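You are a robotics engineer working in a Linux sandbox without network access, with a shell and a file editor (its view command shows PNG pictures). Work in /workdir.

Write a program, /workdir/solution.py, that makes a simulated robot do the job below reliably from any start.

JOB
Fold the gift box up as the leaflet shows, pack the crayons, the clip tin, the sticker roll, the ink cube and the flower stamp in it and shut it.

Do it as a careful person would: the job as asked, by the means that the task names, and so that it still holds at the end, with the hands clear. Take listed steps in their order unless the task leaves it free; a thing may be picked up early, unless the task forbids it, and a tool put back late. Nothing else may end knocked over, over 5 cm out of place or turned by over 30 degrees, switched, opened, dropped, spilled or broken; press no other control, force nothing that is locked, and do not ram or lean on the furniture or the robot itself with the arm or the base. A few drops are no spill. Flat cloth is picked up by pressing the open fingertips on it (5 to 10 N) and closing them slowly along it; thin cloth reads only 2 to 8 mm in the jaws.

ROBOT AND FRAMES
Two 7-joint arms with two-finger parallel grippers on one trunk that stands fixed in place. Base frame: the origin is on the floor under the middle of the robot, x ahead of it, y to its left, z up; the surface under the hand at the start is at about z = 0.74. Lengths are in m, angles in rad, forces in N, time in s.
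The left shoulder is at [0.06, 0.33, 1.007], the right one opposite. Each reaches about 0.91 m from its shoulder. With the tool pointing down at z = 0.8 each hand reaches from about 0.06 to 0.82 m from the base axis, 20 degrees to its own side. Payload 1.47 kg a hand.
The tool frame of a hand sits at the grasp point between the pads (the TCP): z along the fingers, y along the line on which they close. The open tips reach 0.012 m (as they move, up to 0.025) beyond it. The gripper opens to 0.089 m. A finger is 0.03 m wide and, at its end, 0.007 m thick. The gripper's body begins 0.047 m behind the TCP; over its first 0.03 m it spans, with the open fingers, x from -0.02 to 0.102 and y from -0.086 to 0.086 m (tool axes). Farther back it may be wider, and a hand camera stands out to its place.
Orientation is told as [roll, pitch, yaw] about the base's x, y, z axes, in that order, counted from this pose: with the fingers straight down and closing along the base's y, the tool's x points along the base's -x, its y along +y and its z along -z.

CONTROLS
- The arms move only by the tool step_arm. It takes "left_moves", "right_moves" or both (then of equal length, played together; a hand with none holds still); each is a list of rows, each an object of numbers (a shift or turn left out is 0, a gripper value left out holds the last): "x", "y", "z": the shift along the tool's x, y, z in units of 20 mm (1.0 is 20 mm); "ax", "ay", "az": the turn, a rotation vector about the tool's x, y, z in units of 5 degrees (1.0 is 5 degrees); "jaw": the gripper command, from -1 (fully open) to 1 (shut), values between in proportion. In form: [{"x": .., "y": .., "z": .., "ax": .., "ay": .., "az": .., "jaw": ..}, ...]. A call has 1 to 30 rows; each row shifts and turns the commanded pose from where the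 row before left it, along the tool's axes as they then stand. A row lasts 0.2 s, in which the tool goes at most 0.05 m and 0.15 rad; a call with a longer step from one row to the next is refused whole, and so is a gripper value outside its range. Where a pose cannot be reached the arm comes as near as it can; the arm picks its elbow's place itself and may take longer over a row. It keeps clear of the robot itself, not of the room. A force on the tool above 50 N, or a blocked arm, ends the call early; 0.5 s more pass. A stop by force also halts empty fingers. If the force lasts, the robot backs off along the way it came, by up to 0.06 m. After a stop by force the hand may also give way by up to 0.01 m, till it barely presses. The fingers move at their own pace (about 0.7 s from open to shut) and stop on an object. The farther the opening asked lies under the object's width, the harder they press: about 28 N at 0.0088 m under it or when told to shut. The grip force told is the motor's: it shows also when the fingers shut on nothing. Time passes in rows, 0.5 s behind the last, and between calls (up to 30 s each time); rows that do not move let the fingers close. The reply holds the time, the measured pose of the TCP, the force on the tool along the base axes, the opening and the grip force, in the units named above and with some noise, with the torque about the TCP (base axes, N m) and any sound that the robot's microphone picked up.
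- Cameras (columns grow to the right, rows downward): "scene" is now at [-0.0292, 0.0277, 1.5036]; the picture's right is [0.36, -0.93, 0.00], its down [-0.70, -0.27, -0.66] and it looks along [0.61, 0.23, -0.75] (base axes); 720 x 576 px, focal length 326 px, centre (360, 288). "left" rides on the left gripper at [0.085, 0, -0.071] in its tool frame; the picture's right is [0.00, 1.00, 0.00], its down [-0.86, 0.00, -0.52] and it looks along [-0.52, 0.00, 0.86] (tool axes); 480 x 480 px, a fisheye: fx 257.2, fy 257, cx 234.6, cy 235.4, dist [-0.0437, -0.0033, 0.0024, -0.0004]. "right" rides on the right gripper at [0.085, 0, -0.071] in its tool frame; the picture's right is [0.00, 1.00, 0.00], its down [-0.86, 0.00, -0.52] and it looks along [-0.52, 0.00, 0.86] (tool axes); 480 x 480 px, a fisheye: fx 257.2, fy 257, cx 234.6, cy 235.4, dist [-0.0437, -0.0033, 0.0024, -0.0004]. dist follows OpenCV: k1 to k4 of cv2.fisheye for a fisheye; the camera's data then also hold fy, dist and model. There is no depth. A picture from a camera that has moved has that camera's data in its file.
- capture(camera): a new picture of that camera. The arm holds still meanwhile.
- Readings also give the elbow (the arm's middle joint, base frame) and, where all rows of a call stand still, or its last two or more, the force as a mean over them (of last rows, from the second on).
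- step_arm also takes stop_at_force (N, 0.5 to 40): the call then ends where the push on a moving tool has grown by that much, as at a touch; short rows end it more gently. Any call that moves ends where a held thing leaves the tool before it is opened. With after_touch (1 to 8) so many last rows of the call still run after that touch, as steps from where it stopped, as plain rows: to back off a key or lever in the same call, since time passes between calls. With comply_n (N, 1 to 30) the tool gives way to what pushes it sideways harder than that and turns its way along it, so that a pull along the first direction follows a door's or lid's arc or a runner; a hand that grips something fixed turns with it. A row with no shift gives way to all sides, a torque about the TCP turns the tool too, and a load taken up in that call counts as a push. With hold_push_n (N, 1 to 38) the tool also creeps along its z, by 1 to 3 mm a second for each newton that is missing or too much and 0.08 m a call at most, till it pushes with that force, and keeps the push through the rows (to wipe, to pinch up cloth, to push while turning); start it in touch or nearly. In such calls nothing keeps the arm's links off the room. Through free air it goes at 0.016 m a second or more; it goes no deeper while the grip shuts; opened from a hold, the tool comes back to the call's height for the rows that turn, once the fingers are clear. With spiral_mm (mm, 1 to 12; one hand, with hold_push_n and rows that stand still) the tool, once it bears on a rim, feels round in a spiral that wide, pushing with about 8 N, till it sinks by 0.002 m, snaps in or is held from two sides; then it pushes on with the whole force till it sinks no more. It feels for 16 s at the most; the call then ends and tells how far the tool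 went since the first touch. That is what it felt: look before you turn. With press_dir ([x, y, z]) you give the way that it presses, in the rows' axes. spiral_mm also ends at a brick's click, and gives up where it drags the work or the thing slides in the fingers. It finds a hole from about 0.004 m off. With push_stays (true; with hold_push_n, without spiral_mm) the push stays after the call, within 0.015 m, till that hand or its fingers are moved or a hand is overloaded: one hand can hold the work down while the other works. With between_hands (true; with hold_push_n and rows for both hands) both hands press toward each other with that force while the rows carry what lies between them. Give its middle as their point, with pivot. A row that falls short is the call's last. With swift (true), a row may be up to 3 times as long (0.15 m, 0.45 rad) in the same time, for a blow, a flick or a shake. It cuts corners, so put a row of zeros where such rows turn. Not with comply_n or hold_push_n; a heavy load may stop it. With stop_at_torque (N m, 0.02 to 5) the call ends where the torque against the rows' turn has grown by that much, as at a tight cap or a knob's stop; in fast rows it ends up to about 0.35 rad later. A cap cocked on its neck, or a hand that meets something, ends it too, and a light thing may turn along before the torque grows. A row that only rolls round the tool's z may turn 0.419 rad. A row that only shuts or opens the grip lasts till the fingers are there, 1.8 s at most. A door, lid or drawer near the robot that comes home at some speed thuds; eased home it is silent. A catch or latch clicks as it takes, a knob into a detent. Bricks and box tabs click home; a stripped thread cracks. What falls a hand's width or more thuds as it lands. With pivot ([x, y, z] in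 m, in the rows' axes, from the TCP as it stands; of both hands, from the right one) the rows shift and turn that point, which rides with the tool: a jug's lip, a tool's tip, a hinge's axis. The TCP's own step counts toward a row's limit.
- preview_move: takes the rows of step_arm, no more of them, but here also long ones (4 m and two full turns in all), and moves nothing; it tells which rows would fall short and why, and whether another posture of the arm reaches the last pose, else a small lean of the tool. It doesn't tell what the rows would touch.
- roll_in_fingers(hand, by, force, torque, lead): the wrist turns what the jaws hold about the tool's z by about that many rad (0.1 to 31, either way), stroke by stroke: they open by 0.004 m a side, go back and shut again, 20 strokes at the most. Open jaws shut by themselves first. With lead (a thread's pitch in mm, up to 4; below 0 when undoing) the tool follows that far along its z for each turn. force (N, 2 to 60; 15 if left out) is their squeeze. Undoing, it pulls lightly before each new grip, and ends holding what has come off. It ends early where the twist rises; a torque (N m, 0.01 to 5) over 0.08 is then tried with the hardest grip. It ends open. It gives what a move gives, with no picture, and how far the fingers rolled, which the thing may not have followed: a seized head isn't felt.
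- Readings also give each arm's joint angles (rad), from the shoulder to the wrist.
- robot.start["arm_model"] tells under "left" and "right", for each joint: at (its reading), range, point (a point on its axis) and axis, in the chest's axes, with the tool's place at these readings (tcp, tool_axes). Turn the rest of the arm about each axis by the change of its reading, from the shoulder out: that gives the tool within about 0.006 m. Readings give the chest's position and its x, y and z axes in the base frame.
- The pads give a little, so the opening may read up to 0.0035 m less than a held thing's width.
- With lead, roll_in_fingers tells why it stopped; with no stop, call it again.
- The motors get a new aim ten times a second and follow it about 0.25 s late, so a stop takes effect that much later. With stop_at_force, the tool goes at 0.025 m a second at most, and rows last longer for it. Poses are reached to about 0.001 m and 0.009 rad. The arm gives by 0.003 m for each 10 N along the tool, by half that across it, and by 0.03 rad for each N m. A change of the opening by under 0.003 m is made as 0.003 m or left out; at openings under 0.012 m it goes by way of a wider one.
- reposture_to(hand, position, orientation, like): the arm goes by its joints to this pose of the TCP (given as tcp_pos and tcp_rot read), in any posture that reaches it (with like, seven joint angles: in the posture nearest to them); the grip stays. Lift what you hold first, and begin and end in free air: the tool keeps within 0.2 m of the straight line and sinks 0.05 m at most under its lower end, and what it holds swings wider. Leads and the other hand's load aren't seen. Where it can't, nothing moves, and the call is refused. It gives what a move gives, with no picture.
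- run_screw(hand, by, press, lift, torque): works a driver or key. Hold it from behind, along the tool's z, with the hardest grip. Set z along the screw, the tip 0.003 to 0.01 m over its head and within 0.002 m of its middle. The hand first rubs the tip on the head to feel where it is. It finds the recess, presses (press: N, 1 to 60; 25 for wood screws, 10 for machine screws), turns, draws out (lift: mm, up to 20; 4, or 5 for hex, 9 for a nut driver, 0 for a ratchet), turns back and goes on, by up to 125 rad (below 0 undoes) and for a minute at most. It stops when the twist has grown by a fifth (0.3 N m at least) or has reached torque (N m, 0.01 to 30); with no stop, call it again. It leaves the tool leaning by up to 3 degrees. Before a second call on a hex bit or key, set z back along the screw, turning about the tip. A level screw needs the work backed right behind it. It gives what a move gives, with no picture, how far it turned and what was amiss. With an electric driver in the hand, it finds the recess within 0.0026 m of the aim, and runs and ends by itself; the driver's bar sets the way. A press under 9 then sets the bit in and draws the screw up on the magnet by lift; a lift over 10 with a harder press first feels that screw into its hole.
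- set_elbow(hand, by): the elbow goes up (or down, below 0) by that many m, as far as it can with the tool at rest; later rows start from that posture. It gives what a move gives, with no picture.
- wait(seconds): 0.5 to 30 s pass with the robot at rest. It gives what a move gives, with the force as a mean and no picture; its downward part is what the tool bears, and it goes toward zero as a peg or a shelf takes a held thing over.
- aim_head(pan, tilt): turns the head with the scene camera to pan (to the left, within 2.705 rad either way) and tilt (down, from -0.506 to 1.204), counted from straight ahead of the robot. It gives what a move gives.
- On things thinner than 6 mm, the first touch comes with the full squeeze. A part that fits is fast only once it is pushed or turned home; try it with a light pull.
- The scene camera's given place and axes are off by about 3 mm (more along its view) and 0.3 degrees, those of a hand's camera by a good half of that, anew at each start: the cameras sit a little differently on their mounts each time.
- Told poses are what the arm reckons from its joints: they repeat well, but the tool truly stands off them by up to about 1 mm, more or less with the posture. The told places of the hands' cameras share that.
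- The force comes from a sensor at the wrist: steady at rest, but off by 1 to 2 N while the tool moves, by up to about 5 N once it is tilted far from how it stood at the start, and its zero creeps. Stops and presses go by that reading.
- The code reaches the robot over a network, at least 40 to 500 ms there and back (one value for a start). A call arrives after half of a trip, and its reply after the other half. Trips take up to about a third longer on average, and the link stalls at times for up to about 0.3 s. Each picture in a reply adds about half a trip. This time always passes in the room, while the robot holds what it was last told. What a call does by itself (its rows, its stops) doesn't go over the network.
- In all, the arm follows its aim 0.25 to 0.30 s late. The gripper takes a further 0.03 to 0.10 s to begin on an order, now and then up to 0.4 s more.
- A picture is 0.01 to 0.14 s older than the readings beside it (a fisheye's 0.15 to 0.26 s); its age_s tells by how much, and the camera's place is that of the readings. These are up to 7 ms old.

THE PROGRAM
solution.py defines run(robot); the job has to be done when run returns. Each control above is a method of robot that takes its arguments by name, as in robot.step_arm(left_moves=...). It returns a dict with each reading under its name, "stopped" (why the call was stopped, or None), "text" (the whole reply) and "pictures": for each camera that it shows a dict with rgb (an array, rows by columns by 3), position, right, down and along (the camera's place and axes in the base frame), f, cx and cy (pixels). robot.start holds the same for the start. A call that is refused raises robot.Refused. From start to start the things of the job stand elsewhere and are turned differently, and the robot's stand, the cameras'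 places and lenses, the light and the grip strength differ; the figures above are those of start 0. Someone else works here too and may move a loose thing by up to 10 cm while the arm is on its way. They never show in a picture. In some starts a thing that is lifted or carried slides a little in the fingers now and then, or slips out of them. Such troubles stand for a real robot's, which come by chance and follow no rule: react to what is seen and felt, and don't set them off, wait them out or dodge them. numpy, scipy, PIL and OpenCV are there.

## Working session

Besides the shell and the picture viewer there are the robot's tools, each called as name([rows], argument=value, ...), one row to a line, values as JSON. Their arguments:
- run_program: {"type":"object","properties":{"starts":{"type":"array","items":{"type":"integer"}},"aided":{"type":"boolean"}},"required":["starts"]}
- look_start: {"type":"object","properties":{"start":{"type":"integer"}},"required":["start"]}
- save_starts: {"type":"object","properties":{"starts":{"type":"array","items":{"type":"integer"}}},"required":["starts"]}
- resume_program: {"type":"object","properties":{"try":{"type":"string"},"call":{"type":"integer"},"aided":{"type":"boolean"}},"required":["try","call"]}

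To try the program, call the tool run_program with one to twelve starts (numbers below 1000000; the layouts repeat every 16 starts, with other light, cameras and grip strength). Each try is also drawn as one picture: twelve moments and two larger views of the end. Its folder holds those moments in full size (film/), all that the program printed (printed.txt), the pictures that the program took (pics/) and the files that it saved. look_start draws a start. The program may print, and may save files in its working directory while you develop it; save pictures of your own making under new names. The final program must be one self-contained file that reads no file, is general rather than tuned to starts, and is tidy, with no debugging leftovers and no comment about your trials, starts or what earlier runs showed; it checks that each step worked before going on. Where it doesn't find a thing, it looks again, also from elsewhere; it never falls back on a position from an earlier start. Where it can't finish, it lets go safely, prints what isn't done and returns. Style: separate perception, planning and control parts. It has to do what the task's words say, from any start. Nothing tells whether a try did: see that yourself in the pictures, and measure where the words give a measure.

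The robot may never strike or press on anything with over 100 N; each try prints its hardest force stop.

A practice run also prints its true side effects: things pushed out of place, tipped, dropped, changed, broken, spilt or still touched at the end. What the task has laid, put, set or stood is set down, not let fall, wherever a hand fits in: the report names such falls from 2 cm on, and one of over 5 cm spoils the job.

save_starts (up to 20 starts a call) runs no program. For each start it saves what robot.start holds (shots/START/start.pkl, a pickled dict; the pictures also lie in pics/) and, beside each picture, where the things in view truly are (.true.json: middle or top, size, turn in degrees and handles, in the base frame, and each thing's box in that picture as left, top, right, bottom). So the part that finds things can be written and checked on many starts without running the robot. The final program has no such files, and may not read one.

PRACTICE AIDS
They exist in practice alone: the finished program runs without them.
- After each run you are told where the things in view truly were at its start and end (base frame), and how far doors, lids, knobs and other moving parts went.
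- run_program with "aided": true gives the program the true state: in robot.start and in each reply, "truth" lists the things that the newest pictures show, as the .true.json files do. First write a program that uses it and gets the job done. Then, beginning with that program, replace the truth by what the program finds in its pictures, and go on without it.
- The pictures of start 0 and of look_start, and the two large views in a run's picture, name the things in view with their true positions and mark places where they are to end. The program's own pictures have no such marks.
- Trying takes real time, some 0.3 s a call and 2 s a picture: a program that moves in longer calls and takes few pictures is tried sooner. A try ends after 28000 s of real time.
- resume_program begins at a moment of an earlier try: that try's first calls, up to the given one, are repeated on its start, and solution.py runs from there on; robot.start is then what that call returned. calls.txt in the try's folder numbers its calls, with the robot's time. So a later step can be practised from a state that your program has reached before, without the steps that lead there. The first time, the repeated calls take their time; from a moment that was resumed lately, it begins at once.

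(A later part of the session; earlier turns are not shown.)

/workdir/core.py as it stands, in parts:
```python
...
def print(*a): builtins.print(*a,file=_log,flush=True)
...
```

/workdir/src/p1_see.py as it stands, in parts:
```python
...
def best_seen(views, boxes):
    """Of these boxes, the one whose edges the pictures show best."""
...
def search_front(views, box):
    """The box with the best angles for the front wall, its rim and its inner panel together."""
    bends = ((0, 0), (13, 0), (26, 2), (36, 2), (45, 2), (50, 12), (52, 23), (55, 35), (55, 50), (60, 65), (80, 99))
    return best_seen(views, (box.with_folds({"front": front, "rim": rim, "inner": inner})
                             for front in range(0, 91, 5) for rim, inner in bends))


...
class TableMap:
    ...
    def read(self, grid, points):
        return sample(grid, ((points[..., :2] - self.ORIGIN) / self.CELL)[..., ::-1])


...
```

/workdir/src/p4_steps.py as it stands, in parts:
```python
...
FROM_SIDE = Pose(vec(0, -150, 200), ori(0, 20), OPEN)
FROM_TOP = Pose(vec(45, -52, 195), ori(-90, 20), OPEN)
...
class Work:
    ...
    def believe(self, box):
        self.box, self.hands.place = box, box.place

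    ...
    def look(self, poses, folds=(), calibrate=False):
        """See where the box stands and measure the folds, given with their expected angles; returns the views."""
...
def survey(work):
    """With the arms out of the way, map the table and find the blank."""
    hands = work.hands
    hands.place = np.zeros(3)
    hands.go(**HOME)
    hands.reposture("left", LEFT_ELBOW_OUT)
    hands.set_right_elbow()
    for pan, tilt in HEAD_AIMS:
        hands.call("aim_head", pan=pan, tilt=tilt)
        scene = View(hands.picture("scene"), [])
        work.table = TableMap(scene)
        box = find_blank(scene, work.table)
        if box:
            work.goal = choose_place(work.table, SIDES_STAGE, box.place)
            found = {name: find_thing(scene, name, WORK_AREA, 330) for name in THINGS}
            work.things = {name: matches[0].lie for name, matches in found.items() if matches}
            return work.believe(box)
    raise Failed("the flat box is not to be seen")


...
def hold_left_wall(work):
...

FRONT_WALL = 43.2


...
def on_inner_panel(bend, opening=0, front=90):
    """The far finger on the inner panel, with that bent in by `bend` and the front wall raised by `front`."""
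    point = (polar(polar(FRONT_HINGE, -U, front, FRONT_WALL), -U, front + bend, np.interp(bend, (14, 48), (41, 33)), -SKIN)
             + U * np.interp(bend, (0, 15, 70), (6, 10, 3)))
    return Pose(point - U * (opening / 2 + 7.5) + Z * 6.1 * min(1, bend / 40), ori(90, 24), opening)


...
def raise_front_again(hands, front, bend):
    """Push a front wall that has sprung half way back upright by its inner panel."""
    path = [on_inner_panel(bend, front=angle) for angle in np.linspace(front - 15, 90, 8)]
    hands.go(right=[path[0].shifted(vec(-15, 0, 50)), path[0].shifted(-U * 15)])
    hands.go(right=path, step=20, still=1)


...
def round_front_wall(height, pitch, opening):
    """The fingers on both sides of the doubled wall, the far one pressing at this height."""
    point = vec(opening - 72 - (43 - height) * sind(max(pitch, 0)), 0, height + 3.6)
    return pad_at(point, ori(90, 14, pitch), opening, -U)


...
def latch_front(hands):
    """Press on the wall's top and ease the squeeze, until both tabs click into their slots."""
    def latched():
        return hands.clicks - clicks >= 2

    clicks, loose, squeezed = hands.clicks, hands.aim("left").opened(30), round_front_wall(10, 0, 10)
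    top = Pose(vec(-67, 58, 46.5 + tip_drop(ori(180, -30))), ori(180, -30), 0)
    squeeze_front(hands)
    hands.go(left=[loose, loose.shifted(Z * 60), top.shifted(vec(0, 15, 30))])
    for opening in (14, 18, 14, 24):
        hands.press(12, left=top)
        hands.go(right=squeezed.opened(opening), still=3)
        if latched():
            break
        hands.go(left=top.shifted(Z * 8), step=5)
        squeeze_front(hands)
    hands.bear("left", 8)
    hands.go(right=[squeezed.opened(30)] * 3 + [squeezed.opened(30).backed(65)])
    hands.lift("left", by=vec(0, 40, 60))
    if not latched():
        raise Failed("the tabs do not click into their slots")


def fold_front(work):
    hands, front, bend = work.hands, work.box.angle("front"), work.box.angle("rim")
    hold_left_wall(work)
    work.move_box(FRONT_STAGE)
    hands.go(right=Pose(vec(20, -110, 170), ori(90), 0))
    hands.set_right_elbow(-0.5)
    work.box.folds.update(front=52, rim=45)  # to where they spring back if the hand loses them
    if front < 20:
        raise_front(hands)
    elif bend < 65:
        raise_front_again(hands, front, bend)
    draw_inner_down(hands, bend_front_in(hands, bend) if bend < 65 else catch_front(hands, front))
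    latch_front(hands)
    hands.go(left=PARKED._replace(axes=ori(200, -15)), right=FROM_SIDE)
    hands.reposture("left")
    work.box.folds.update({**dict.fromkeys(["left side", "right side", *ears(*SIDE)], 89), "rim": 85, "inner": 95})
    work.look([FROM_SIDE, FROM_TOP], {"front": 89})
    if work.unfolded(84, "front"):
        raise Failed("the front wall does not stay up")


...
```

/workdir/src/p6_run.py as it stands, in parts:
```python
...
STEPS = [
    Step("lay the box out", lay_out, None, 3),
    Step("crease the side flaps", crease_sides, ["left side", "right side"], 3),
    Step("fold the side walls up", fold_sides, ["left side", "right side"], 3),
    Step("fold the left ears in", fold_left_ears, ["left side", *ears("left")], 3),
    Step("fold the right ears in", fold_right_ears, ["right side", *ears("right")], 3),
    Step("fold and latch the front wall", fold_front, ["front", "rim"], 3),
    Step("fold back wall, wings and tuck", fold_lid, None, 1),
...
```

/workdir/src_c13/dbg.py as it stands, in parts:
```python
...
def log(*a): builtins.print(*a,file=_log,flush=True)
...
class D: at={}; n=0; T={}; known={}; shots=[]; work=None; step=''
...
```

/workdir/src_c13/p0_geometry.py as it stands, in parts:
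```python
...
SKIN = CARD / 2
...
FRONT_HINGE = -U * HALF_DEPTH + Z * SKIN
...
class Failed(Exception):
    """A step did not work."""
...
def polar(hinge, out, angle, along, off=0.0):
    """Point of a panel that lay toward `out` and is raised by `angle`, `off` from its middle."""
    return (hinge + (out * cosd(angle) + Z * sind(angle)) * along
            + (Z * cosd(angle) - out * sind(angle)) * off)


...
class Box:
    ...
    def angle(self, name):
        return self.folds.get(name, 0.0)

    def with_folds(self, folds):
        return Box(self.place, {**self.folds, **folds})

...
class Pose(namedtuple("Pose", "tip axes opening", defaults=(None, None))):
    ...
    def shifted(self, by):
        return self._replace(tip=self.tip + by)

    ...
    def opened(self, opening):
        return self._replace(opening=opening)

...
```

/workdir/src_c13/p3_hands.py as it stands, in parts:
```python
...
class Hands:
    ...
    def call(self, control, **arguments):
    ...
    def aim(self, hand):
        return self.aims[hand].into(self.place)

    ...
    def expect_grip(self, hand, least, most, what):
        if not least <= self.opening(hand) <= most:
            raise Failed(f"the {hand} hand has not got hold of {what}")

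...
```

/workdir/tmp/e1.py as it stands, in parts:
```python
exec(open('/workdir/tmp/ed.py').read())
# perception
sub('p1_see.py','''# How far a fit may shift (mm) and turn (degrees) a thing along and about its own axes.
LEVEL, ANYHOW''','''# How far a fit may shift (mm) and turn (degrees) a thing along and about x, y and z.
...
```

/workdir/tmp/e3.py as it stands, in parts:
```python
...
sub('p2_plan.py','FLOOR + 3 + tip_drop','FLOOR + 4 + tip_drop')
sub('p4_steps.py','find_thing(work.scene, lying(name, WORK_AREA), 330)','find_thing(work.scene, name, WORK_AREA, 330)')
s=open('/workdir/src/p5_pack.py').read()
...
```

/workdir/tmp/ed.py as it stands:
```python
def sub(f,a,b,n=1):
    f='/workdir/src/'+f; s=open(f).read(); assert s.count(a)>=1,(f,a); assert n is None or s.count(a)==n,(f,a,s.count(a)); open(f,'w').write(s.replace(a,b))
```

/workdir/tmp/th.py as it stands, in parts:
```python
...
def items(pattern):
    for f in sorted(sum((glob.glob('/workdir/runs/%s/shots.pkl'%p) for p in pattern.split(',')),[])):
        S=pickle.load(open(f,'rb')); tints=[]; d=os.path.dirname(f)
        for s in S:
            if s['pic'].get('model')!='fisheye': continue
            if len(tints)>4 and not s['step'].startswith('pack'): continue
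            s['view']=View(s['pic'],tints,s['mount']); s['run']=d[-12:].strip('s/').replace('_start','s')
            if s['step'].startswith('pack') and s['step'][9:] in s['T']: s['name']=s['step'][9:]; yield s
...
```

```bash
cd /workdir && cat > /tmp/e.py <<'EOF'
exec(open('/workdir/tmp/ed.py').read())
sub('p1_see.py','''    bends = ((0, 0), (13, 0), (26, 2), (36, 2), (45, 2), (50, 12), (52, 23), (55, 35), (55, 50), (60, 65), (80, 99))
    return best_seen(views, (box.with_folds({"front": front, "rim": rim, "inner": inner})
                             for front in range(0, 91, 5) for rim, inner in bends))
''','''    bends = ((0, 0), (13, 0), (26, 2), (36, 2), (45, 2), (50, 12), (52, 23), (55, 35), (55, 50), (80, 99))
    return best_seen(views, (box.with_folds({"front": front, "rim": rim, "inner": inner})
                             for front in (0, 15, 30, 46, 51, 60, 75, 89) for rim, inner in bends))
''')
sub('p4_steps.py','''    point = (polar(polar(FRONT_HINGE, -U, front, FRONT_WALL), -U, front + bend, np.interp(bend, (14, 48), (41, 33)), -SKIN)
             + U * np.interp(bend, (0, 15, 70), (6, 10, 3)))
''','''    hinge = polar(FRONT_HINGE, -U, front, FRONT_WALL)
    point = (polar(hinge, -U, front + bend, np.interp(bend, (14, 48), (41, 33)), -SKIN)
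             + U * np.interp(bend, (0, 15, 70), (6, 10, 3)))
''')
sub('p4_steps.py','''    path = [on_inner_panel(bend, front=angle) for angle in np.linspace(front - 15, 90, 8)]
''','''    path = [on_inner_panel(bend, front=angle).shifted(-Z * 6) for angle in np.linspace(front - 15, 90, 8)]
''')
sub('p4_steps.py','''    def latched():
        return hands.clicks - clicks >= 2

    clicks, loose, squeezed = hands.clicks, hands.aim("left").opened(30), round_front_wall(10, 0, 10)
''','''    loose, squeezed = hands.aim("left").opened(30), round_front_wall(10, 0, 10)
''')
sub('p4_steps.py','''        if latched():
            break''','''        if hands.clicks >= TABS:
            break''')
sub('p4_steps.py','''    if not latched():
''','''    if hands.clicks < TABS:
''')
sub('p4_steps.py','FRONT_WALL = 43.2\n','FRONT_WALL, TABS = 43.2, 2\n')
sub('p4_steps.py','''    hands, front, bend = work.hands, work.box.angle("front"), work.box.angle("rim")
    hold_left_wall(work)
''','''    hands = work.hands
    if work.box.angle("front"):  # it has been raised before
        views = work.look([FROM_TOP, FROM_SIDE])
        work.believe(search_front(views, work.box))
    front, bend = work.box.angle("front"), work.box.angle("rim") + work.box.angle("inner")
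    hold_left_wall(work)
''')
sub('p4_steps.py','work.box.folds.update(front=52, rim=45)  # to where they spring back if the hand loses them','work.box.folds.update(front=51, rim=45, inner=2)  # as they spring back if the hand loses them')
sub('p6_run.py','fold_front, ["front", "rim"], 3)','fold_front, None, 3)')
EOF
python3 /tmp/e.py; mv src/exp.py tmp/exp_front_abort.py; cat > src/exp.py <<'EOF'

# harness: take up a try in the middle of the front wall
_step=STEPS[5].action; _first=[1]
def _f(work):
    if _first:
        _first.pop(); work.box.folds.update(front=51,rim=45,inner=2); work.hands.call('wait',seconds=0.5)
        work.hands.aims['right']=work.hands.aims['right'].opened(13)
        try: work.hands.expect_grip("right", 7, 36, "the inner panel")
        except Failed: raise
        raise Failed('harness')
    _step(work)
STEPS[5]=STEPS[5]._replace(action=_f)
_sf=search_front
def search_front(*a):
    b=_sf(*a); log('  FRONT',[b.angle(n) for n in('front','rim','inner')],[round(D.known[n]) for n in('front','rim','inner')]); return b
EOF
python3 - <<'EOF'
import pickle
s=pickle.load(open('/workdir/runs/087_start1006/state.pkl','rb')); print({i:round(v['time']) for i,v in s.items()})
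import os; os.makedirs('/workdir/runs/000_fake',exist_ok=True)
s5=s[5]; import numpy as np
print(s5['box'][0], s[6]['box'][0])
s5['box']=(np.array([466.4,217.5,0.0]),s5['box'][1]); s5['place']=np.array([466.4,217.5,0.0])
pickle.dump({5:s5},open('/workdir/runs/000_fake/state.pkl','wb'))
EOF
./build.sh 0 6 000_fake
```

```text
{0: 0, 1: 49, 2: 101, 3: 153, 4: 196, 5: 238, 6: 308}
[4.70051781e+02 2.21633768e+02 4.29737933e-01] [4.68648918e+02 2.16700239e+02 3.86913374e-01]
```

resume_program(try="086_start1006", call=109, aided=true)

```text
start 1006: the program ran to its end; ended at 386 s after 45 calls; force stops 0; side effects: none; picture: runs/090_start1006/film.png
truly, at the start (base frame, m): gift box middle [0.588, 0.259, 0.741], turned -89.0 degrees; crayons middle [0.618, -0.075, 0.753], turned -98.0 degrees; gift box inside top [0.589, 0.259, 0.743], turned -89.0 degrees; clip tin middle [0.471, -0.021, 0.753], turned -84.0 degrees; sticker roll middle [0.54, -0.115, 0.753], turned -94.0 degrees; ink cube middle [0.466, -0.111, 0.753], turned -100.0 degrees; flower stamp middle [0.546, -0.025, 0.754], turned -86.0 degrees; gift box left side middle [0.586, 0.372, 0.741], turned to 0.0 degrees (shut 90.0, open 0.0); gift box left front ear middle [0.49, 0.37, 0.741], turned to -0.0 degrees (shut 90.0, open 0.0); gift box front wall middle [0.494, 0.257, 0.741], turned to -0.0 degrees (shut 90.0, open 0.0); gift box left back ear middle [0.678, 0.373, 0.741], turned to 0.0 degrees (shut 90.0, open 0.0); gift box back wall middle [0.681, 0.26, 0.741], turned to -0.0 degrees (shut 90.0, open 0.0); gift box wall top middle [0.469, 0.257, 0.741], turned to -0.0 degrees (shut 90.0, open 0.0); gift box inner wall middle [0.445, 0.256, 0.741], turned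 to 0.0 degrees (shut 90.0, open 0.0); gift box right side middle [0.589, 0.145, 0.741], turned to 0.0 degrees (shut 90.0, open 0.0); gift box right front ear middle [0.494, 0.144, 0.741], turned to -0.0 degrees (shut 90.0, open 0.0)
truly, at the end (base frame, m): gift box middle [0.466, 0.219, 0.742], turned -90.0 degrees; crayons middle [0.618, -0.075, 0.753], turned -98.0 degrees; gift box inside top [0.468, 0.219, 0.743], turned -90.0 degrees; clip tin middle [0.471, -0.021, 0.753], turned -84.0 degrees; sticker roll middle [0.54, -0.115, 0.753], turned -94.0 degrees; ink cube middle [0.466, -0.111, 0.753], turned -100.0 degrees; flower stamp middle [0.546, -0.025, 0.754], turned -86.0 degrees; gift box right back ear middle [0.537, 0.152, 0.763], turned to 85.9 degrees (shut 90.0, open 0.0); gift box right side middle [0.467, 0.127, 0.763], turned to 88.7 degrees (shut 90.0, open 0.0); gift box wall top middle [0.398, 0.219, 0.785], turned to 82.8 degrees (shut 90.0, open 0.0); gift box left side middle [0.466, 0.311, 0.763], turned to 89.5 degrees (shut 90.0, open 0.0); gift box right front ear middle [0.398, 0.154, 0.764], turned to 89.5 degrees (shut 90.0, open 0.0); gift box back wall middle [0.56, 0.22, 0.742], turned to -0.1 degrees (shut 90.0, open 0.0); gift box inner wall middle [0.402, 0.219, 0.764], turned to 96.2 degrees (shut 90.0, open 0.0); gift box left back ear middle [0.535, 0.287, 0.763], turned to 89.7 degrees (shut 90.0, open 0.0); gift box front wall middle [0.395, 0.219, 0.763], turned to 89.4 degrees (shut 90.0, open 0.0)
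truly, parts that move: gift box left side turns from 90 (shut) to 0 (open) degrees: 0 at the start, 0 to 90.3 on the way, 89.5 at the end; gift box left front ear turns from 90 (shut) to 0 (open) degrees: -0 at the start, -0 to 97.4 on the way, 89.5 at the end; gift box front wall turns from 90 (shut) to 0 (open) degrees: -0 at the start, -0 to 90.9 on the way, 89.4 at the end; gift box left back ear turns from 90 (shut) to 0 (open) degrees: 0 at the start, 0 to 89.8 on the way, 89.7 at the end; gift box back wall turns from 90 (shut) to 0 (open) degrees: -0 at the start, -0.1 to 0.1 on the way, -0.1 at the end; gift box wall top turns from 90 (shut) to 0 (open) degrees: -0 at the start, -0 to 98.3 on the way, 82.8 at the end; gift box inner wall turns from 90 (shut) to 0 (open) degrees: 0 at the start, 0 to 110.5 on the way, 96.2 at the end; gift box right side turns from 90 (shut) to 0 (open) degrees: 0 at the start, 0 to 91.4 on the way, 88.7 at the end
Trouble while trying to fold and latch the front wall: harness.
```

```bash
cd /workdir && grep -v "drift\|repost" runs/090_start1006/log.txt | sed -E 's/ eL[BF]=[0-9]+//g; s/ eR[BF]=[0-9]+//g; s/\|l [^|]*//' | cut -c1-150
```

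```text
resume (np.float64(414.6), 5)
#99 _init<<module> |r -63.8,3.2,18.9 F -0.3,2.9,4.9 o34.3 | F=88 I=4 SL=90 SR=88 T=80 box 2,0 y1 t0
#100 _f<<module> |r -63.8,3.2,18.9 F -0.3,2.9,5.0 o34.3 | F=88 I=4 SL=90 SR=88 T=80 box 2,0 y1 t0
#101 let_go<withdraw |r -65.4,-12.9,69.6 F -0.1,0.0,-0.5 o66.0 | F=52 SL=90 SR=82 T=44 box 0,1 y0 t0
#102 let_go<withdraw | F=52 SL=84 SR=82 T=44 box -2,1 y-0 t0
#103 withdraw<<module> |r -2.2,-149.8,193.0 F -0.1,-0.4,-0.2 o81.1 | F=52 SL=84 SR=82 T=44 box -2,1 y-0 t0
#104 withdraw<<module> |r -2.2,-149.1,193.3 F 0.3,-0.2,-0.4 o87.1 | F=52 SL=84 SR=82 T=44 box -2,1 y-0 t0
#106 withdraw<<module> | F=52 SL=84 SR=82 T=44 box -2,1 y-0 t0
== STEP 5 fold and latch the front wall from call 107 t=297
#108 look<fold_front |r 45.3,-51.4,193.9 F 0.2,-0.5,-0.5 o87.1 | F=52 SL=84 SR=82 T=44 box -2,1 y-0 t0
#110 look<fold_front |r -0.1,-149.3,199.2 F 0.5,-0.2,-0.3 o87.1 | SL=84 SR=82 T=44 box -2,1 y-0 t0
  LOOK fold and latch the front wall views 2 err [0.3 0.3 0.1] sup 0.85 0.6s
  FRONT [51, 45, 2] [52, 44, 1]
#113 hold_left_wall<fold_front | F=52 SL=84 T=44 box -0,-0 y-0 t0
#114 hold_left_wall<fold_front | F=52 SL=84 T=44 box -0,-0 y-0 t0
#115 hold_left_wall<fold_front | F=51 SL=90 T=44 box 0,2 y0 t0
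#116 move_box<fold_front | F=51 SL=90 T=44 box 1,1 y0 t0
#117 fold_front<f |r 17.5,-115.4,175.3 F -0.1,-0.1,-0.3 o11.5 | F=51 SL=90 T=44 box 0,2 y0 t0
#118 fold_front<f |r 20.3,-109.8,169.7 F 0.2,-0.3,-0.3 o0.0 | F=51 SL=90 SR=82 T=44 box 0,2 y0 t0
#120 raise_front_again<fold_front |r -128.2,-0.1,59.9 F 0.2,-0.7,-0.6 o0.0 | F=51 SL=90 SR=82 T=44 box 0,2 y0 t0
#121 raise_front_again<fold_front |r -50.0,-0.1,68.5 F -0.9,-0.8,0.4 o0.0 | F=87 I=2 SL=90 SR=81 T=59 box 2,1 y0 t0
#122 bend_front_in<fold_front |r -60.4,-0.0,57.4 F 0.1,-1.1,2.9 o34.8 | F=89 I=7 SL=90 SR=86 T=76 box 2,2 y0 t0
#123 draw_inner_down<fold_front |r -56.8,0.7,13.8 F 0.1,0.2,0.1 o30.4 | F=90 I=50 SL=90 SR=91 T=98 box 1,2 y1 t0
    !! stopped in row 8 (right hand): the held thing left the tool; the commanded pose is now the measured one
#124 draw_inner_down<fold_front |r -56.8,1.0,13.4 F -0.2,0.0,3.8 o30.0 | F=90 I=50 SL=90 SR=91 T=98 box 1,2 y0 t0
#125 draw_inner_down<fold_front |r -60.6,0.8,12.7 F 1.5,0.4,2.3 o30.7 | F=91 I=56 SL=90 SR=91 T=98 box 1,2 y0 t0
#126 draw_inner_down<fold_front |r -65.4,0.5,12.9 F 3.5,2.6,1.1 o16.3 | F=90 I=97 SL=90 SR=88 T=72 box -0,1 y0 t0
#127 squeeze_front<latch_front |r -67.6,0.4,13.6 F 0.6,1.2,-1.0 o9.2 | F=90 I=110 SL=90 SR=88 T=70 box 1,1 y0 t0
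#128 bear<squeeze_front |r -67.5,0.5,13.5 F 0.6,1.4,6.5 o9.2 | F=90 I=110 SL=90 SR=88 T=70 box 1,1 y0 t0
#129 latch_front<fold_front |r -67.5,0.3,13.4 F -0.2,-0.3,7.6 o9.2 | F=90 I=110 SL=90 SR=88 T=70 box 1,1 y0 t0
#130 press<latch_front |r -67.5,0.3,13.4 F 0.3,-0.1,5.9 o9.2 | F=90 I=110 SL=90 SR=88 T=71 box 1,1 y0 t0
#131 press<latch_front |r -67.6,0.3,13.3 F 0.2,0.3,6.5 o9.2 | F=90 I=109 SL=90 SR=88 T=72 box 1,1 y0 t0
#132 latch_front<fold_front |r -67.1,0.3,13.2 F 0.1,-0.2,-0.4 o14.4 | F=89 I=98 SL=90 SR=89 T=81 box 1,1 y0 t0
    !! heard: click, click
#133 bear<latch_front | F=89 I=97 SL=90 SR=89 T=82 box 1,1 y0 t0
#134 latch_front<fold_front |r -67.1,-15.9,76.7 F 0.4,0.1,-0.1 o30.4 | F=89 I=96 SL=90 SR=89 T=83 box 0,1 y0 t0
#135 lift<latch_front | F=89 I=96 SL=90 SR=89 T=83 box 0,1 y0 t0
#136 fold_front<f |r -7.1,-133.9,185.1 F 0.2,-0.5,-0.5 o80.8 | F=89 I=96 SL=90 SR=89 T=83 box 0,1 y0 t0
#137 fold_front<f |r 0.8,-149.1,200.1 F 0.2,0.0,-0.4 o88.8 | F=89 I=96 SL=90 SR=89 T=83 box 0,1 y0 t0
#139 look<fold_front |r 0.6,-149.4,200.1 F 0.1,-0.5,-0.4 o88.8 | F=89 I=96 SL=90 SR=89 T=83 box 0,1 y0 t0
#141 look<fold_front |r 45.5,-51.8,194.4 F 0.4,-0.3,-0.5 o88.8 | F=89 I=96 SL=90 SR=89 T=83 box 0,1 y0 t0
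  LOOK fold and latch the front wall views 2 err [0.7 0.  0.1] sup 0.96 F 88/89(1.0) 0.6s
== STEP 6 fold back wall, wings and tuck from call 143 t=385
== END calls 143 t=385
```

```bash
cd /workdir && mv src/exp.py tmp/exp_front_resume.py && mv runs/000_fake tmp/000_fake && cat > /tmp/e.py <<'EOF'
exec(open('/workdir/tmp/ed.py').read())
sub('p4_steps.py','hands.expect_grip("right", 7, 36, "the inner panel")','hands.expect_grip("right", 7, 27, "the doubled front wall")')
EOF
python3 /tmp/e.py; ./build.sh final; cp solution.py tmp/final_v2.py; md5sum solution.py; awk 'length>120' solution.py | wc -l; sed -n '/^# ---- Front wall/,/^def round_front_wall/p' solution.py; sed -n '/^def latch_front/,/^# ---- Back wall/p' solution.py
```

```text
e9424ffa879d95d0806cee7299d51909  solution.py
0
# ---- Front wall ----

FRONT_WALL, TABS = 43.2, 2


def raise_front(hands):
    """Tip the box back to get a finger under the front panel, and push that upright."""
    def behind(edge, lean, overlap):
        axes = ori(90, 24, -lean)
        return Pose(edge + axes[:, 2] * overlap - axes[:, 1] * np.sign(axes[0, 1]) * 7.5, axes, 0)

    def edge(angle):
        return polar(FRONT_HINGE, -U, angle, 91.4, -SKIN)

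    def pushing(angle):
        return behind(edge(angle) + U * min(6, angle / 10), np.interp(angle, (45, 84), (28, 0)),
                      np.interp(angle, (45, 90), (16, 9)))

    def tipped(pose, angle):
        return pose.swung(turn(V, angle), U * HALF_DEPTH)

    held, under = hands.aim("left"), behind(turn(V, 12) @ (edge(0) - U * HALF_DEPTH) + vec(HALF_DEPTH, 0, -5), 28, 16)
    hands.go(left=tipped(held, 12), right=under.shifted(vec(-22, 0, 45)))
    hands.go(right=[under.shifted(-U * 22), under], step=20, ease=True)
    hands.go(left=[tipped(held, a) for a in (9, 6, 3, 0)] + [held.shifted(-Z * 1.5)],
             right=[pushing(a) for a in (29, 30, 32, 35, 42, 49, 56, 63, 70, 77, 84, 90)], step=20, still=1)


def on_inner_panel(bend, opening=0, front=90):
    """The far finger on the inner panel, with that bent in by `bend` and the front wall raised by `front`."""
    hinge = polar(FRONT_HINGE, -U, front, FRONT_WALL)
    point = (polar(hinge, -U, front + bend, np.interp(bend, (14, 48), (41, 33)), -SKIN)
             + U * np.interp(bend, (0, 15, 70), (6, 10, 3)))
    return Pose(point - U * (opening / 2 + 7.5) + Z * 6.1 * min(1, bend / 40), ori(90, 24), opening)


def astride_front(bend, along):
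    """The far finger on the inner panel, and the near one outside the upright front wall."""
    hinge = polar(FRONT_HINGE + Z * FRONT_WALL, -U, 90 + min(bend - 12, 98), 6.5)
    point, roll = polar(hinge, -U, 90 + bend, along, -SKIN), np.interp(bend, (90, 135), (24, 14))
    opening = point[0] + np.interp(bend, (105, 125), (79, 73))
    return pad_at(point + U + Z * 15 * sind(roll), ori(90, roll), opening, -U)


def raise_front_again(hands, front, bend):
    """Push a front wall that has sprung half way back upright by its inner panel."""
    path = [on_inner_panel(bend, front=angle).shifted(-Z * 6) for angle in np.linspace(front - 15, 90, 8)]
    hands.go(right=[path[0].shifted(vec(-15, 0, 50)), path[0].shifted(-U * 15)])
    hands.go(right=path, step=20, still=1)


def bend_front_in(hands, bend):
    """Push the top of the upright front panel over the ears, and get the fingers astride the wall."""
    hands.go(right=[on_inner_panel(a) for a in (7, 14, 21, 28, 28, 38, 48, 58, 68) if a > bend]
             + [on_inner_panel(72, 18), on_inner_panel(76, 35), on_inner_panel(84, 35)], step=15, still=1)
    return [astride_front(95, 26), astride_front(105, 28)]


def catch_front(hands, front):
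    """Push a front wall whose top is bent far in upright with the near finger, and get astride it."""
    def pushing(angle, pitch=-40, opening=70):
        return pad_at(polar(FRONT_HINGE, -U, angle, 36, -SKIN), ori(90, 16, pitch), opening, U)

    path = [pushing(angle) for angle in np.linspace(front - 15, 90, 8)]
    hands.go(right=[path[0].backed(60), path[0]])
    hands.go(right=path + [pushing(90, -40, 44)], step=15, still=2)
    return [pushing(90, -30, 42), pushing(90, -20, 40), pushing(90, -10, 39)]


def draw_inner_down(hands, way_in):
    """With the far finger, draw the inner panel down against the wall."""
    hands.go(right=way_in + [astride_front(*p) for p in ((115, 31), (125, 35), (135, 38), (145, 41), (152, 43))],
             step=15, still=1)
    hands.go(right=round_front_wall(6, 8, 31), step=5, swing=2.3)
    hands.go(right=[round_front_wall(*p) for p in ((5, 8, 26), (5, 8, 22), (6, 6, 19), (7, 4, 16), (8, 2, 13))])
    hands.expect_grip("right", 7, 27, "the doubled front wall")


def round_front_wall(height, pitch, opening):
def latch_front(hands):
    """Press on the wall's top and ease the squeeze, until both tabs click into their slots."""
    loose, squeezed = hands.aim("left").opened(30), round_front_wall(10, 0, 10)
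    top = Pose(vec(-67, 58, 46.5 + tip_drop(ori(180, -30))), ori(180, -30), 0)
    squeeze_front(hands)
    hands.go(left=[loose, loose.shifted(Z * 60), top.shifted(vec(0, 15, 30))])
    for opening in (14, 18, 14, 24):
        hands.press(12, left=top)
        hands.go(right=squeezed.opened(opening), still=3)
        if hands.clicks >= TABS:
            break
        hands.go(left=top.shifted(Z * 8), step=5)
        squeeze_front(hands)
    hands.bear("left", 8)
    hands.go(right=[squeezed.opened(30)] * 3 + [squeezed.opened(30).backed(65)])
    hands.lift("left", by=vec(0, 40, 60))
    if hands.clicks < TABS:
        raise Failed("the tabs do not click into their slots")


def fold_front(work):
    hands = work.hands
    if work.box.angle("front"):  # it has been raised before
        views = work.look([FROM_TOP, FROM_SIDE])
        work.believe(search_front(views, work.box))
    front, bend = work.box.angle("front"), work.box.angle("rim") + work.box.angle("inner")
    hold_left_wall(work)
    work.move_box(FRONT_STAGE)
    hands.go(right=Pose(vec(20, -110, 170), ori(90), 0))
    hands.set_right_elbow(-0.5)
    work.box.folds.update(front=51, rim=45, inner=2)  # as they spring back if the hand loses them
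    if front < 20:
        raise_front(hands)
    elif bend < 65:
        raise_front_again(hands, front, bend)
    draw_inner_down(hands, bend_front_in(hands, bend) if bend < 65 else catch_front(hands, front))
    latch_front(hands)
    hands.go(left=PARKED._replace(axes=ori(200, -15)), right=FROM_SIDE)
    hands.reposture("left")
    work.box.folds.update({**dict.fromkeys(["left side", "right side", *ears(*SIDE)], 89), "rim": 85, "inner": 95})
    work.look([FROM_SIDE, FROM_TOP], {"front": 89})
    if work.unfolded(84, "front"):
        raise Failed("the front wall does not stay up")


# ---- Back wall, wings and tuck ----
```

run_program(starts=[1012,1013,1014,1015,1016,1017,1018,1019,1020,1021,1022,1023])

```text
start 1012: the program ran to its end; ended at 616 s after 296 calls; force stops 0; side effects: none; picture: runs/091_start1012/film.png
truly, at the start (base frame, m): gift box middle [0.542, 0.17, 0.741], turned -86.0 degrees; crayons middle [0.652, -0.142, 0.753], turned -73.0 degrees; gift box inside top [0.543, 0.17, 0.743], turned -86.0 degrees; clip tin middle [0.496, -0.152, 0.753], turned -59.0 degrees; sticker roll middle [0.598, -0.21, 0.753], turned -69.0 degrees; ink cube middle [0.527, -0.236, 0.753], turned -75.0 degrees; flower stamp middle [0.566, -0.126, 0.754], turned -61.0 degrees; gift box front wall middle [0.449, 0.163, 0.741], turned to -0.0 degrees (shut 90.0, open 0.0); gift box wall top middle [0.424, 0.162, 0.741], turned to -0.0 degrees (shut 90.0, open 0.0); gift box inner wall middle [0.399, 0.16, 0.741], turned to 0.0 degrees (shut 90.0, open 0.0); gift box right front ear middle [0.455, 0.051, 0.741], turned to -0.0 degrees (shut 90.0, open 0.0); gift box left front ear middle [0.438, 0.276, 0.741], turned to -0.0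 degrees (shut 90.0, open 0.0); gift box right side middle [0.55, 0.057, 0.741], turned to 0.0 degrees (shut 90.0, open 0.0); gift box left side middle [0.533, 0.283, 0.741], turned to 0.0 degrees (shut 90.0, open 0.0); gift box back wall middle [0.635, 0.177, 0.741], turned to -0.0 degrees (shut 90.0, open 0.0); gift box right back ear middle [0.642, 0.064, 0.741], turned to 0.0 degrees (shut 90.0, open 0.0)
truly, at the end (base frame, m): gift box middle [0.427, 0.127, 0.741], turned -89.0 degrees; crayons middle [0.454, 0.086, 0.752], turned -90.0 degrees; gift box inside top [0.429, 0.127, 0.743], turned -89.0 degrees; clip tin middle [0.451, 0.153, 0.752], turned -72.0 degrees; sticker roll middle [0.399, 0.176, 0.752], turned -63.0 degrees; ink cube middle [0.399, 0.119, 0.752], turned 1.0 degrees; flower stamp middle [0.399, 0.073, 0.753], turned -90.0 degrees; gift box right lid wing middle [0.433, 0.041, 0.767], turned to 92.5 degrees (shut 90.0, open 0.0); gift box right side middle [0.428, 0.035, 0.763], turned to 89.2 degrees (shut 90.0, open 0.0); gift box right back ear middle [0.496, 0.06, 0.763], turned to 89.4 degrees (shut 90.0, open 0.0); gift box right front ear middle [0.359, 0.061, 0.763], turned to 89.5 degrees (shut 90.0, open 0.0); gift box lid middle [0.434, 0.127, 0.783], turned to 93.8 degrees (shut 90.0, open 0.0); gift box wall top middle [0.358, 0.126, 0.785], turned to 84.5 degrees (shut 90.0, open 0.0); gift box lid flap middle [0.367, 0.126, 0.765], turned to 85.7 degrees (shut 90.0, open 0.0); gift box inner wall middle [0.362, 0.126, 0.764], turned to 94.5 degrees (shut 90.0, open 0.0); gift box front wall middle [0.355, 0.126, 0.763], turned to 89.3 degrees (shut 90.0, open 0.0)
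truly, parts that move: gift box front wall turns from 90 (shut) to 0 (open) degrees: -0 at the start, -0 to 90.7 on the way, 89.3 at the end; gift box wall top turns from 90 (shut) to 0 (open) degrees: -0 at the start, -0 to 97.9 on the way, 84.5 at the end; gift box inner wall turns from 90 (shut) to 0 (open) degrees: 0 at the start, 0 to 110.3 on the way, 94.5 at the end; gift box right front ear turns from 90 (shut) to 0 (open) degrees: -0 at the start, -65.7 to 160.5 on the way, 89.5 at the end; gift box left front ear turns from 90 (shut) to 0 (open) degrees: -0 at the start, -70.8 to 160.6 on the way, 89.5 at the end; gift box right side turns from 90 (shut) to 0 (open) degrees: 0 at the start, -0.1 to 157.1 on the way, 89.2 at the end; gift box left side turns from 90 (shut) to 0 (open) degrees: 0 at the start, 0 to 158.5 on the way, 89.2 at the end; gift box back wall turns from 90 (shut) to 0 (open) degrees: -0 at the start, -0.8 to 90.6 on the way, 87.2 at the end
The box is folded, packed and shut.

start 1013: the program ran to its end; ended at 628 s after 292 calls; force stops 0; side effects: none; picture: runs/091_start1013/film.png
truly, at the start (base frame, m): gift box middle [0.398, 0.176, 0.741], turned -95.0 degrees; crayons middle [0.459, -0.086, 0.753], turned -97.0 degrees; gift box inside top [0.399, 0.175, 0.743], turned -95.0 degrees; clip tin middle [0.312, -0.033, 0.753], turned -83.0 degrees; sticker roll middle [0.382, -0.127, 0.753], turned -93.0 degrees; ink cube middle [0.307, -0.122, 0.753], turned -99.0 degrees; flower stamp middle [0.387, -0.037, 0.754], turned -85.0 degrees; gift box left lid wing middle [0.59, 0.263, 0.741], turned to 0.0 degrees (shut 90.0, open 0.0); gift box left back ear middle [0.499, 0.28, 0.741], turned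 to 0.0 degrees (shut 90.0, open 0.0); rag middle [0.427, -0.367, 0.75], its own corners [[0.286, -0.267, 0.741], [0.288, -0.44, 0.744], [0.573, -0.489, 0.741], [0.562, -0.275, 0.741]], 58% lying open; gift box lid middle [0.578, 0.161, 0.741], turned to 0.0 degrees (shut 90.0, open 0.0); gift box back wall middle [0.491, 0.168, 0.741], turned to -0.0 degrees (shut 90.0, open 0.0); gift box lid flap middle [0.662, 0.154, 0.741], turned to 0.0 degrees (shut 90.0, open 0.0); cream goods tray middle [0.385, -0.082, 0.745], turned -93.0 degrees; gift box left side middle [0.407, 0.288, 0.741], turned to 0.0 degrees (shut 90.0, open 0.0); gift box right lid wing middle [0.573, 0.058, 0.741], turned to 0.0 degrees (shut 90.0, open 0.0)
truly, at the end (base frame, m): gift box middle [0.415, 0.152, 0.741], turned -86.0 degrees; crayons middle [0.444, 0.111, 0.752], turned -87.0 degrees; gift box inside top [0.417, 0.152, 0.743], turned -86.0 degrees; clip tin middle [0.438, 0.179, 0.752], turned -137.0 degrees; sticker roll middle [0.383, 0.2, 0.752], turned -87.0 degrees; ink cube middle [0.387, 0.144, 0.752], turned -86.0 degrees; flower stamp middle [0.39, 0.096, 0.753], turned -86.0 degrees; gift box right lid wing middle [0.425, 0.066, 0.766], turned to 90.5 degrees (shut 90.0, open 0.0); gift box right side middle [0.421, 0.061, 0.763], turned to 89.5 degrees (shut 90.0, open 0.0); gift box right back ear middle [0.488, 0.089, 0.763], turned to 89.6 degrees (shut 90.0, open 0.0); gift box right front ear middle [0.351, 0.083, 0.763], turned to 89.5 degrees (shut 90.0, open 0.0); cream goods tray middle [0.385, -0.082, 0.745], turned -93.0 degrees; gift box lid middle [0.422, 0.153, 0.782], turned to 94.6 degrees (shut 90.0, open 0.0); gift box wall top middle [0.347, 0.148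, 0.785], turned to 83.9 degrees (shut 90.0, open 0.0); gift box inner wall middle [0.351, 0.148, 0.764], turned to 95.1 degrees (shut 90.0, open 0.0); gift box lid flap middle [0.355, 0.148, 0.762], turned to 85.0 degrees (shut 90.0, open 0.0)
truly, parts that move: gift box left lid wing turns from 90 (shut) to 0 (open) degrees: 0 at the start, -0.6 to 172 on the way, 92.5 at the end; gift box left back ear turns from 90 (shut) to 0 (open) degrees: 0 at the start, -71.4 to 170.4 on the way, 89.6 at the end; gift box lid turns from 90 (shut) to 0 (open) degrees: 0 at the start, -0.2 to 94.6 on the way, 94.6 at the end; gift box back wall turns from 90 (shut) to 0 (open) degrees: -0 at the start, -0.1 to 90.6 on the way, 87.6 at the end; gift box lid flap turns from 90 (shut) to 0 (open) degrees: 0 at the start, -0.5 to 110.1 on the way, 85 at the end; gift box left side turns from 90 (shut) to 0 (open) degrees: 0 at the start, 0 to 158.7 on the way, 89.4 at the end; gift box right lid wing turns from 90 (shut) to 0 (open) degrees: 0 at the start, 0 to 172 on the way, 90.5 at the end; gift box left front ear turns from 90 (shut) to 0 (open) degrees: -0 at the start, -71.4 to 160.6 on the way, 89.5 at the end
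The box is folded, packed and shut.

start 1014: the program ran to its end; ended at 629 s after 296 calls; force stops 0; side effects: none; picture: runs/091_start1014/film.png
truly, at the start (base frame, m): gift box middle [0.5, 0.194, 0.741], turned -74.0 degrees; crayons middle [0.628, -0.066, 0.753], turned -85.0 degrees; gift box inside top [0.502, 0.194, 0.743], turned -74.0 degrees; clip tin middle [0.473, -0.044, 0.753], turned -71.0 degrees; sticker roll middle [0.56, -0.122, 0.753], turned -81.0 degrees; ink cube middle [0.486, -0.133, 0.753], turned -87.0 degrees; flower stamp middle [0.547, -0.033, 0.754], turned -73.0 degrees; gift box left front ear middle [0.377, 0.275, 0.741], turned to -0.0 degrees (shut 90.0, open 0.0); gift box front wall middle [0.411, 0.167, 0.741], turned to -0.0 degrees (shut 90.0, open 0.0); gift box wall top middle [0.387, 0.16, 0.741], turned to -0.0 degrees (shut 90.0, open 0.0); gift box inner wall middle [0.364, 0.153, 0.741], turned to -0.0 degrees (shut 90.0, open 0.0); gift box left side middle [0.468, 0.302, 0.741], turned to 0.0 degrees (shut 90.0, open 0.0); cream goods tray middle [0.554, -0.078, 0.745], turned -81.0 degrees; rag middle [0.577, -0.317, 0.75], its own corners [[0.436, -0.217, 0.741], [0.438, -0.39, 0.744], [0.723, -0.439, 0.741], [0.712, -0.225, 0.741]], 58% lying open; gift box left back ear middle [0.557, 0.328, 0.741], turned to 0.0 degrees (shut 90.0, open 0.0); gift box right front ear middle [0.441, 0.058, 0.741], turned to -0.0 degrees (shut 90.0, open 0.0)
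truly, at the end (base frame, m): gift box middle [0.433, 0.211, 0.741], turned -92.0 degrees; crayons middle [0.457, 0.167, 0.752], turned -92.0 degrees; gift box inside top [0.435, 0.211, 0.743], turned -92.0 degrees; clip tin middle [0.459, 0.234, 0.752], turned -124.0 degrees; sticker roll middle [0.407, 0.261, 0.752], turned -76.0 degrees; ink cube middle [0.406, 0.204, 0.752], turned -91.0 degrees; flower stamp middle [0.404, 0.157, 0.753], turned -92.0 degrees; gift box right lid wing middle [0.435, 0.124, 0.766], turned to 91.7 degrees (shut 90.0, open 0.0); gift box right side middle [0.43, 0.119, 0.763], turned to 89.5 degrees (shut 90.0, open 0.0); gift box right back ear middle [0.499, 0.141, 0.763], turned to 89.3 degrees (shut 90.0, open 0.0); gift box right front ear middle [0.363, 0.149, 0.763], turned to 89.5 degrees (shut 90.0, open 0.0); gift box lid middle [0.44, 0.21, 0.782], turned to 94.9 degrees (shut 90.0, open 0.0); gift box wall top middle [0.365, 0.213, 0.785], turned to 84.3 degrees (shut 90.0, open 0.0); gift box inner wall middle [0.369, 0.213, 0.764], turned to 94.7 degrees (shut 90.0, open 0.0); gift box lid flap middle [0.373, 0.213, 0.762], turned to 84.8 degrees (shut 90.0, open 0.0); gift box back wall middle [0.506, 0.208, 0.763], turned to 87.5 degrees (shut 90.0, open 0.0)
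truly, parts that move: gift box left front ear turns from 90 (shut) to 0 (open) degrees: -0 at the start, -69.4 to 160.2 on the way, 89.5 at the end; gift box front wall turns from 90 (shut) to 0 (open) degrees: -0 at the start, -0 to 90.6 on the way, 89.3 at the end; gift box wall top turns from 90 (shut) to 0 (open) degrees: -0 at the start, -0 to 98.2 on the way, 84.3 at the end; gift box inner wall turns from 90 (shut) to 0 (open) degrees: -0 at the start, -0 to 110 on the way, 94.7 at the end; gift box left side turns from 90 (shut) to 0 (open) degrees: 0 at the start, -0.1 to 158.1 on the way, 89.7 at the end; gift box left back ear turns from 90 (shut) to 0 (open) degrees: 0 at the start, -69.4 to 170.9 on the way, 89.4 at the end; gift box right front ear turns from 90 (shut) to 0 (open) degrees: -0 at the start, -55.3 to 161.4 on the way, 89.5 at the end; gift box right side turns from 90 (shut) to 0 (open) degrees: 0 at the start, -0.1 to 154.1 on the way, 89.5 at the end
The box is folded, packed and shut.

start 1015: the program ran to its end; ended at 652 s after 313 calls; force stops 0; side effects: none; picture: runs/091_start1015/film.png
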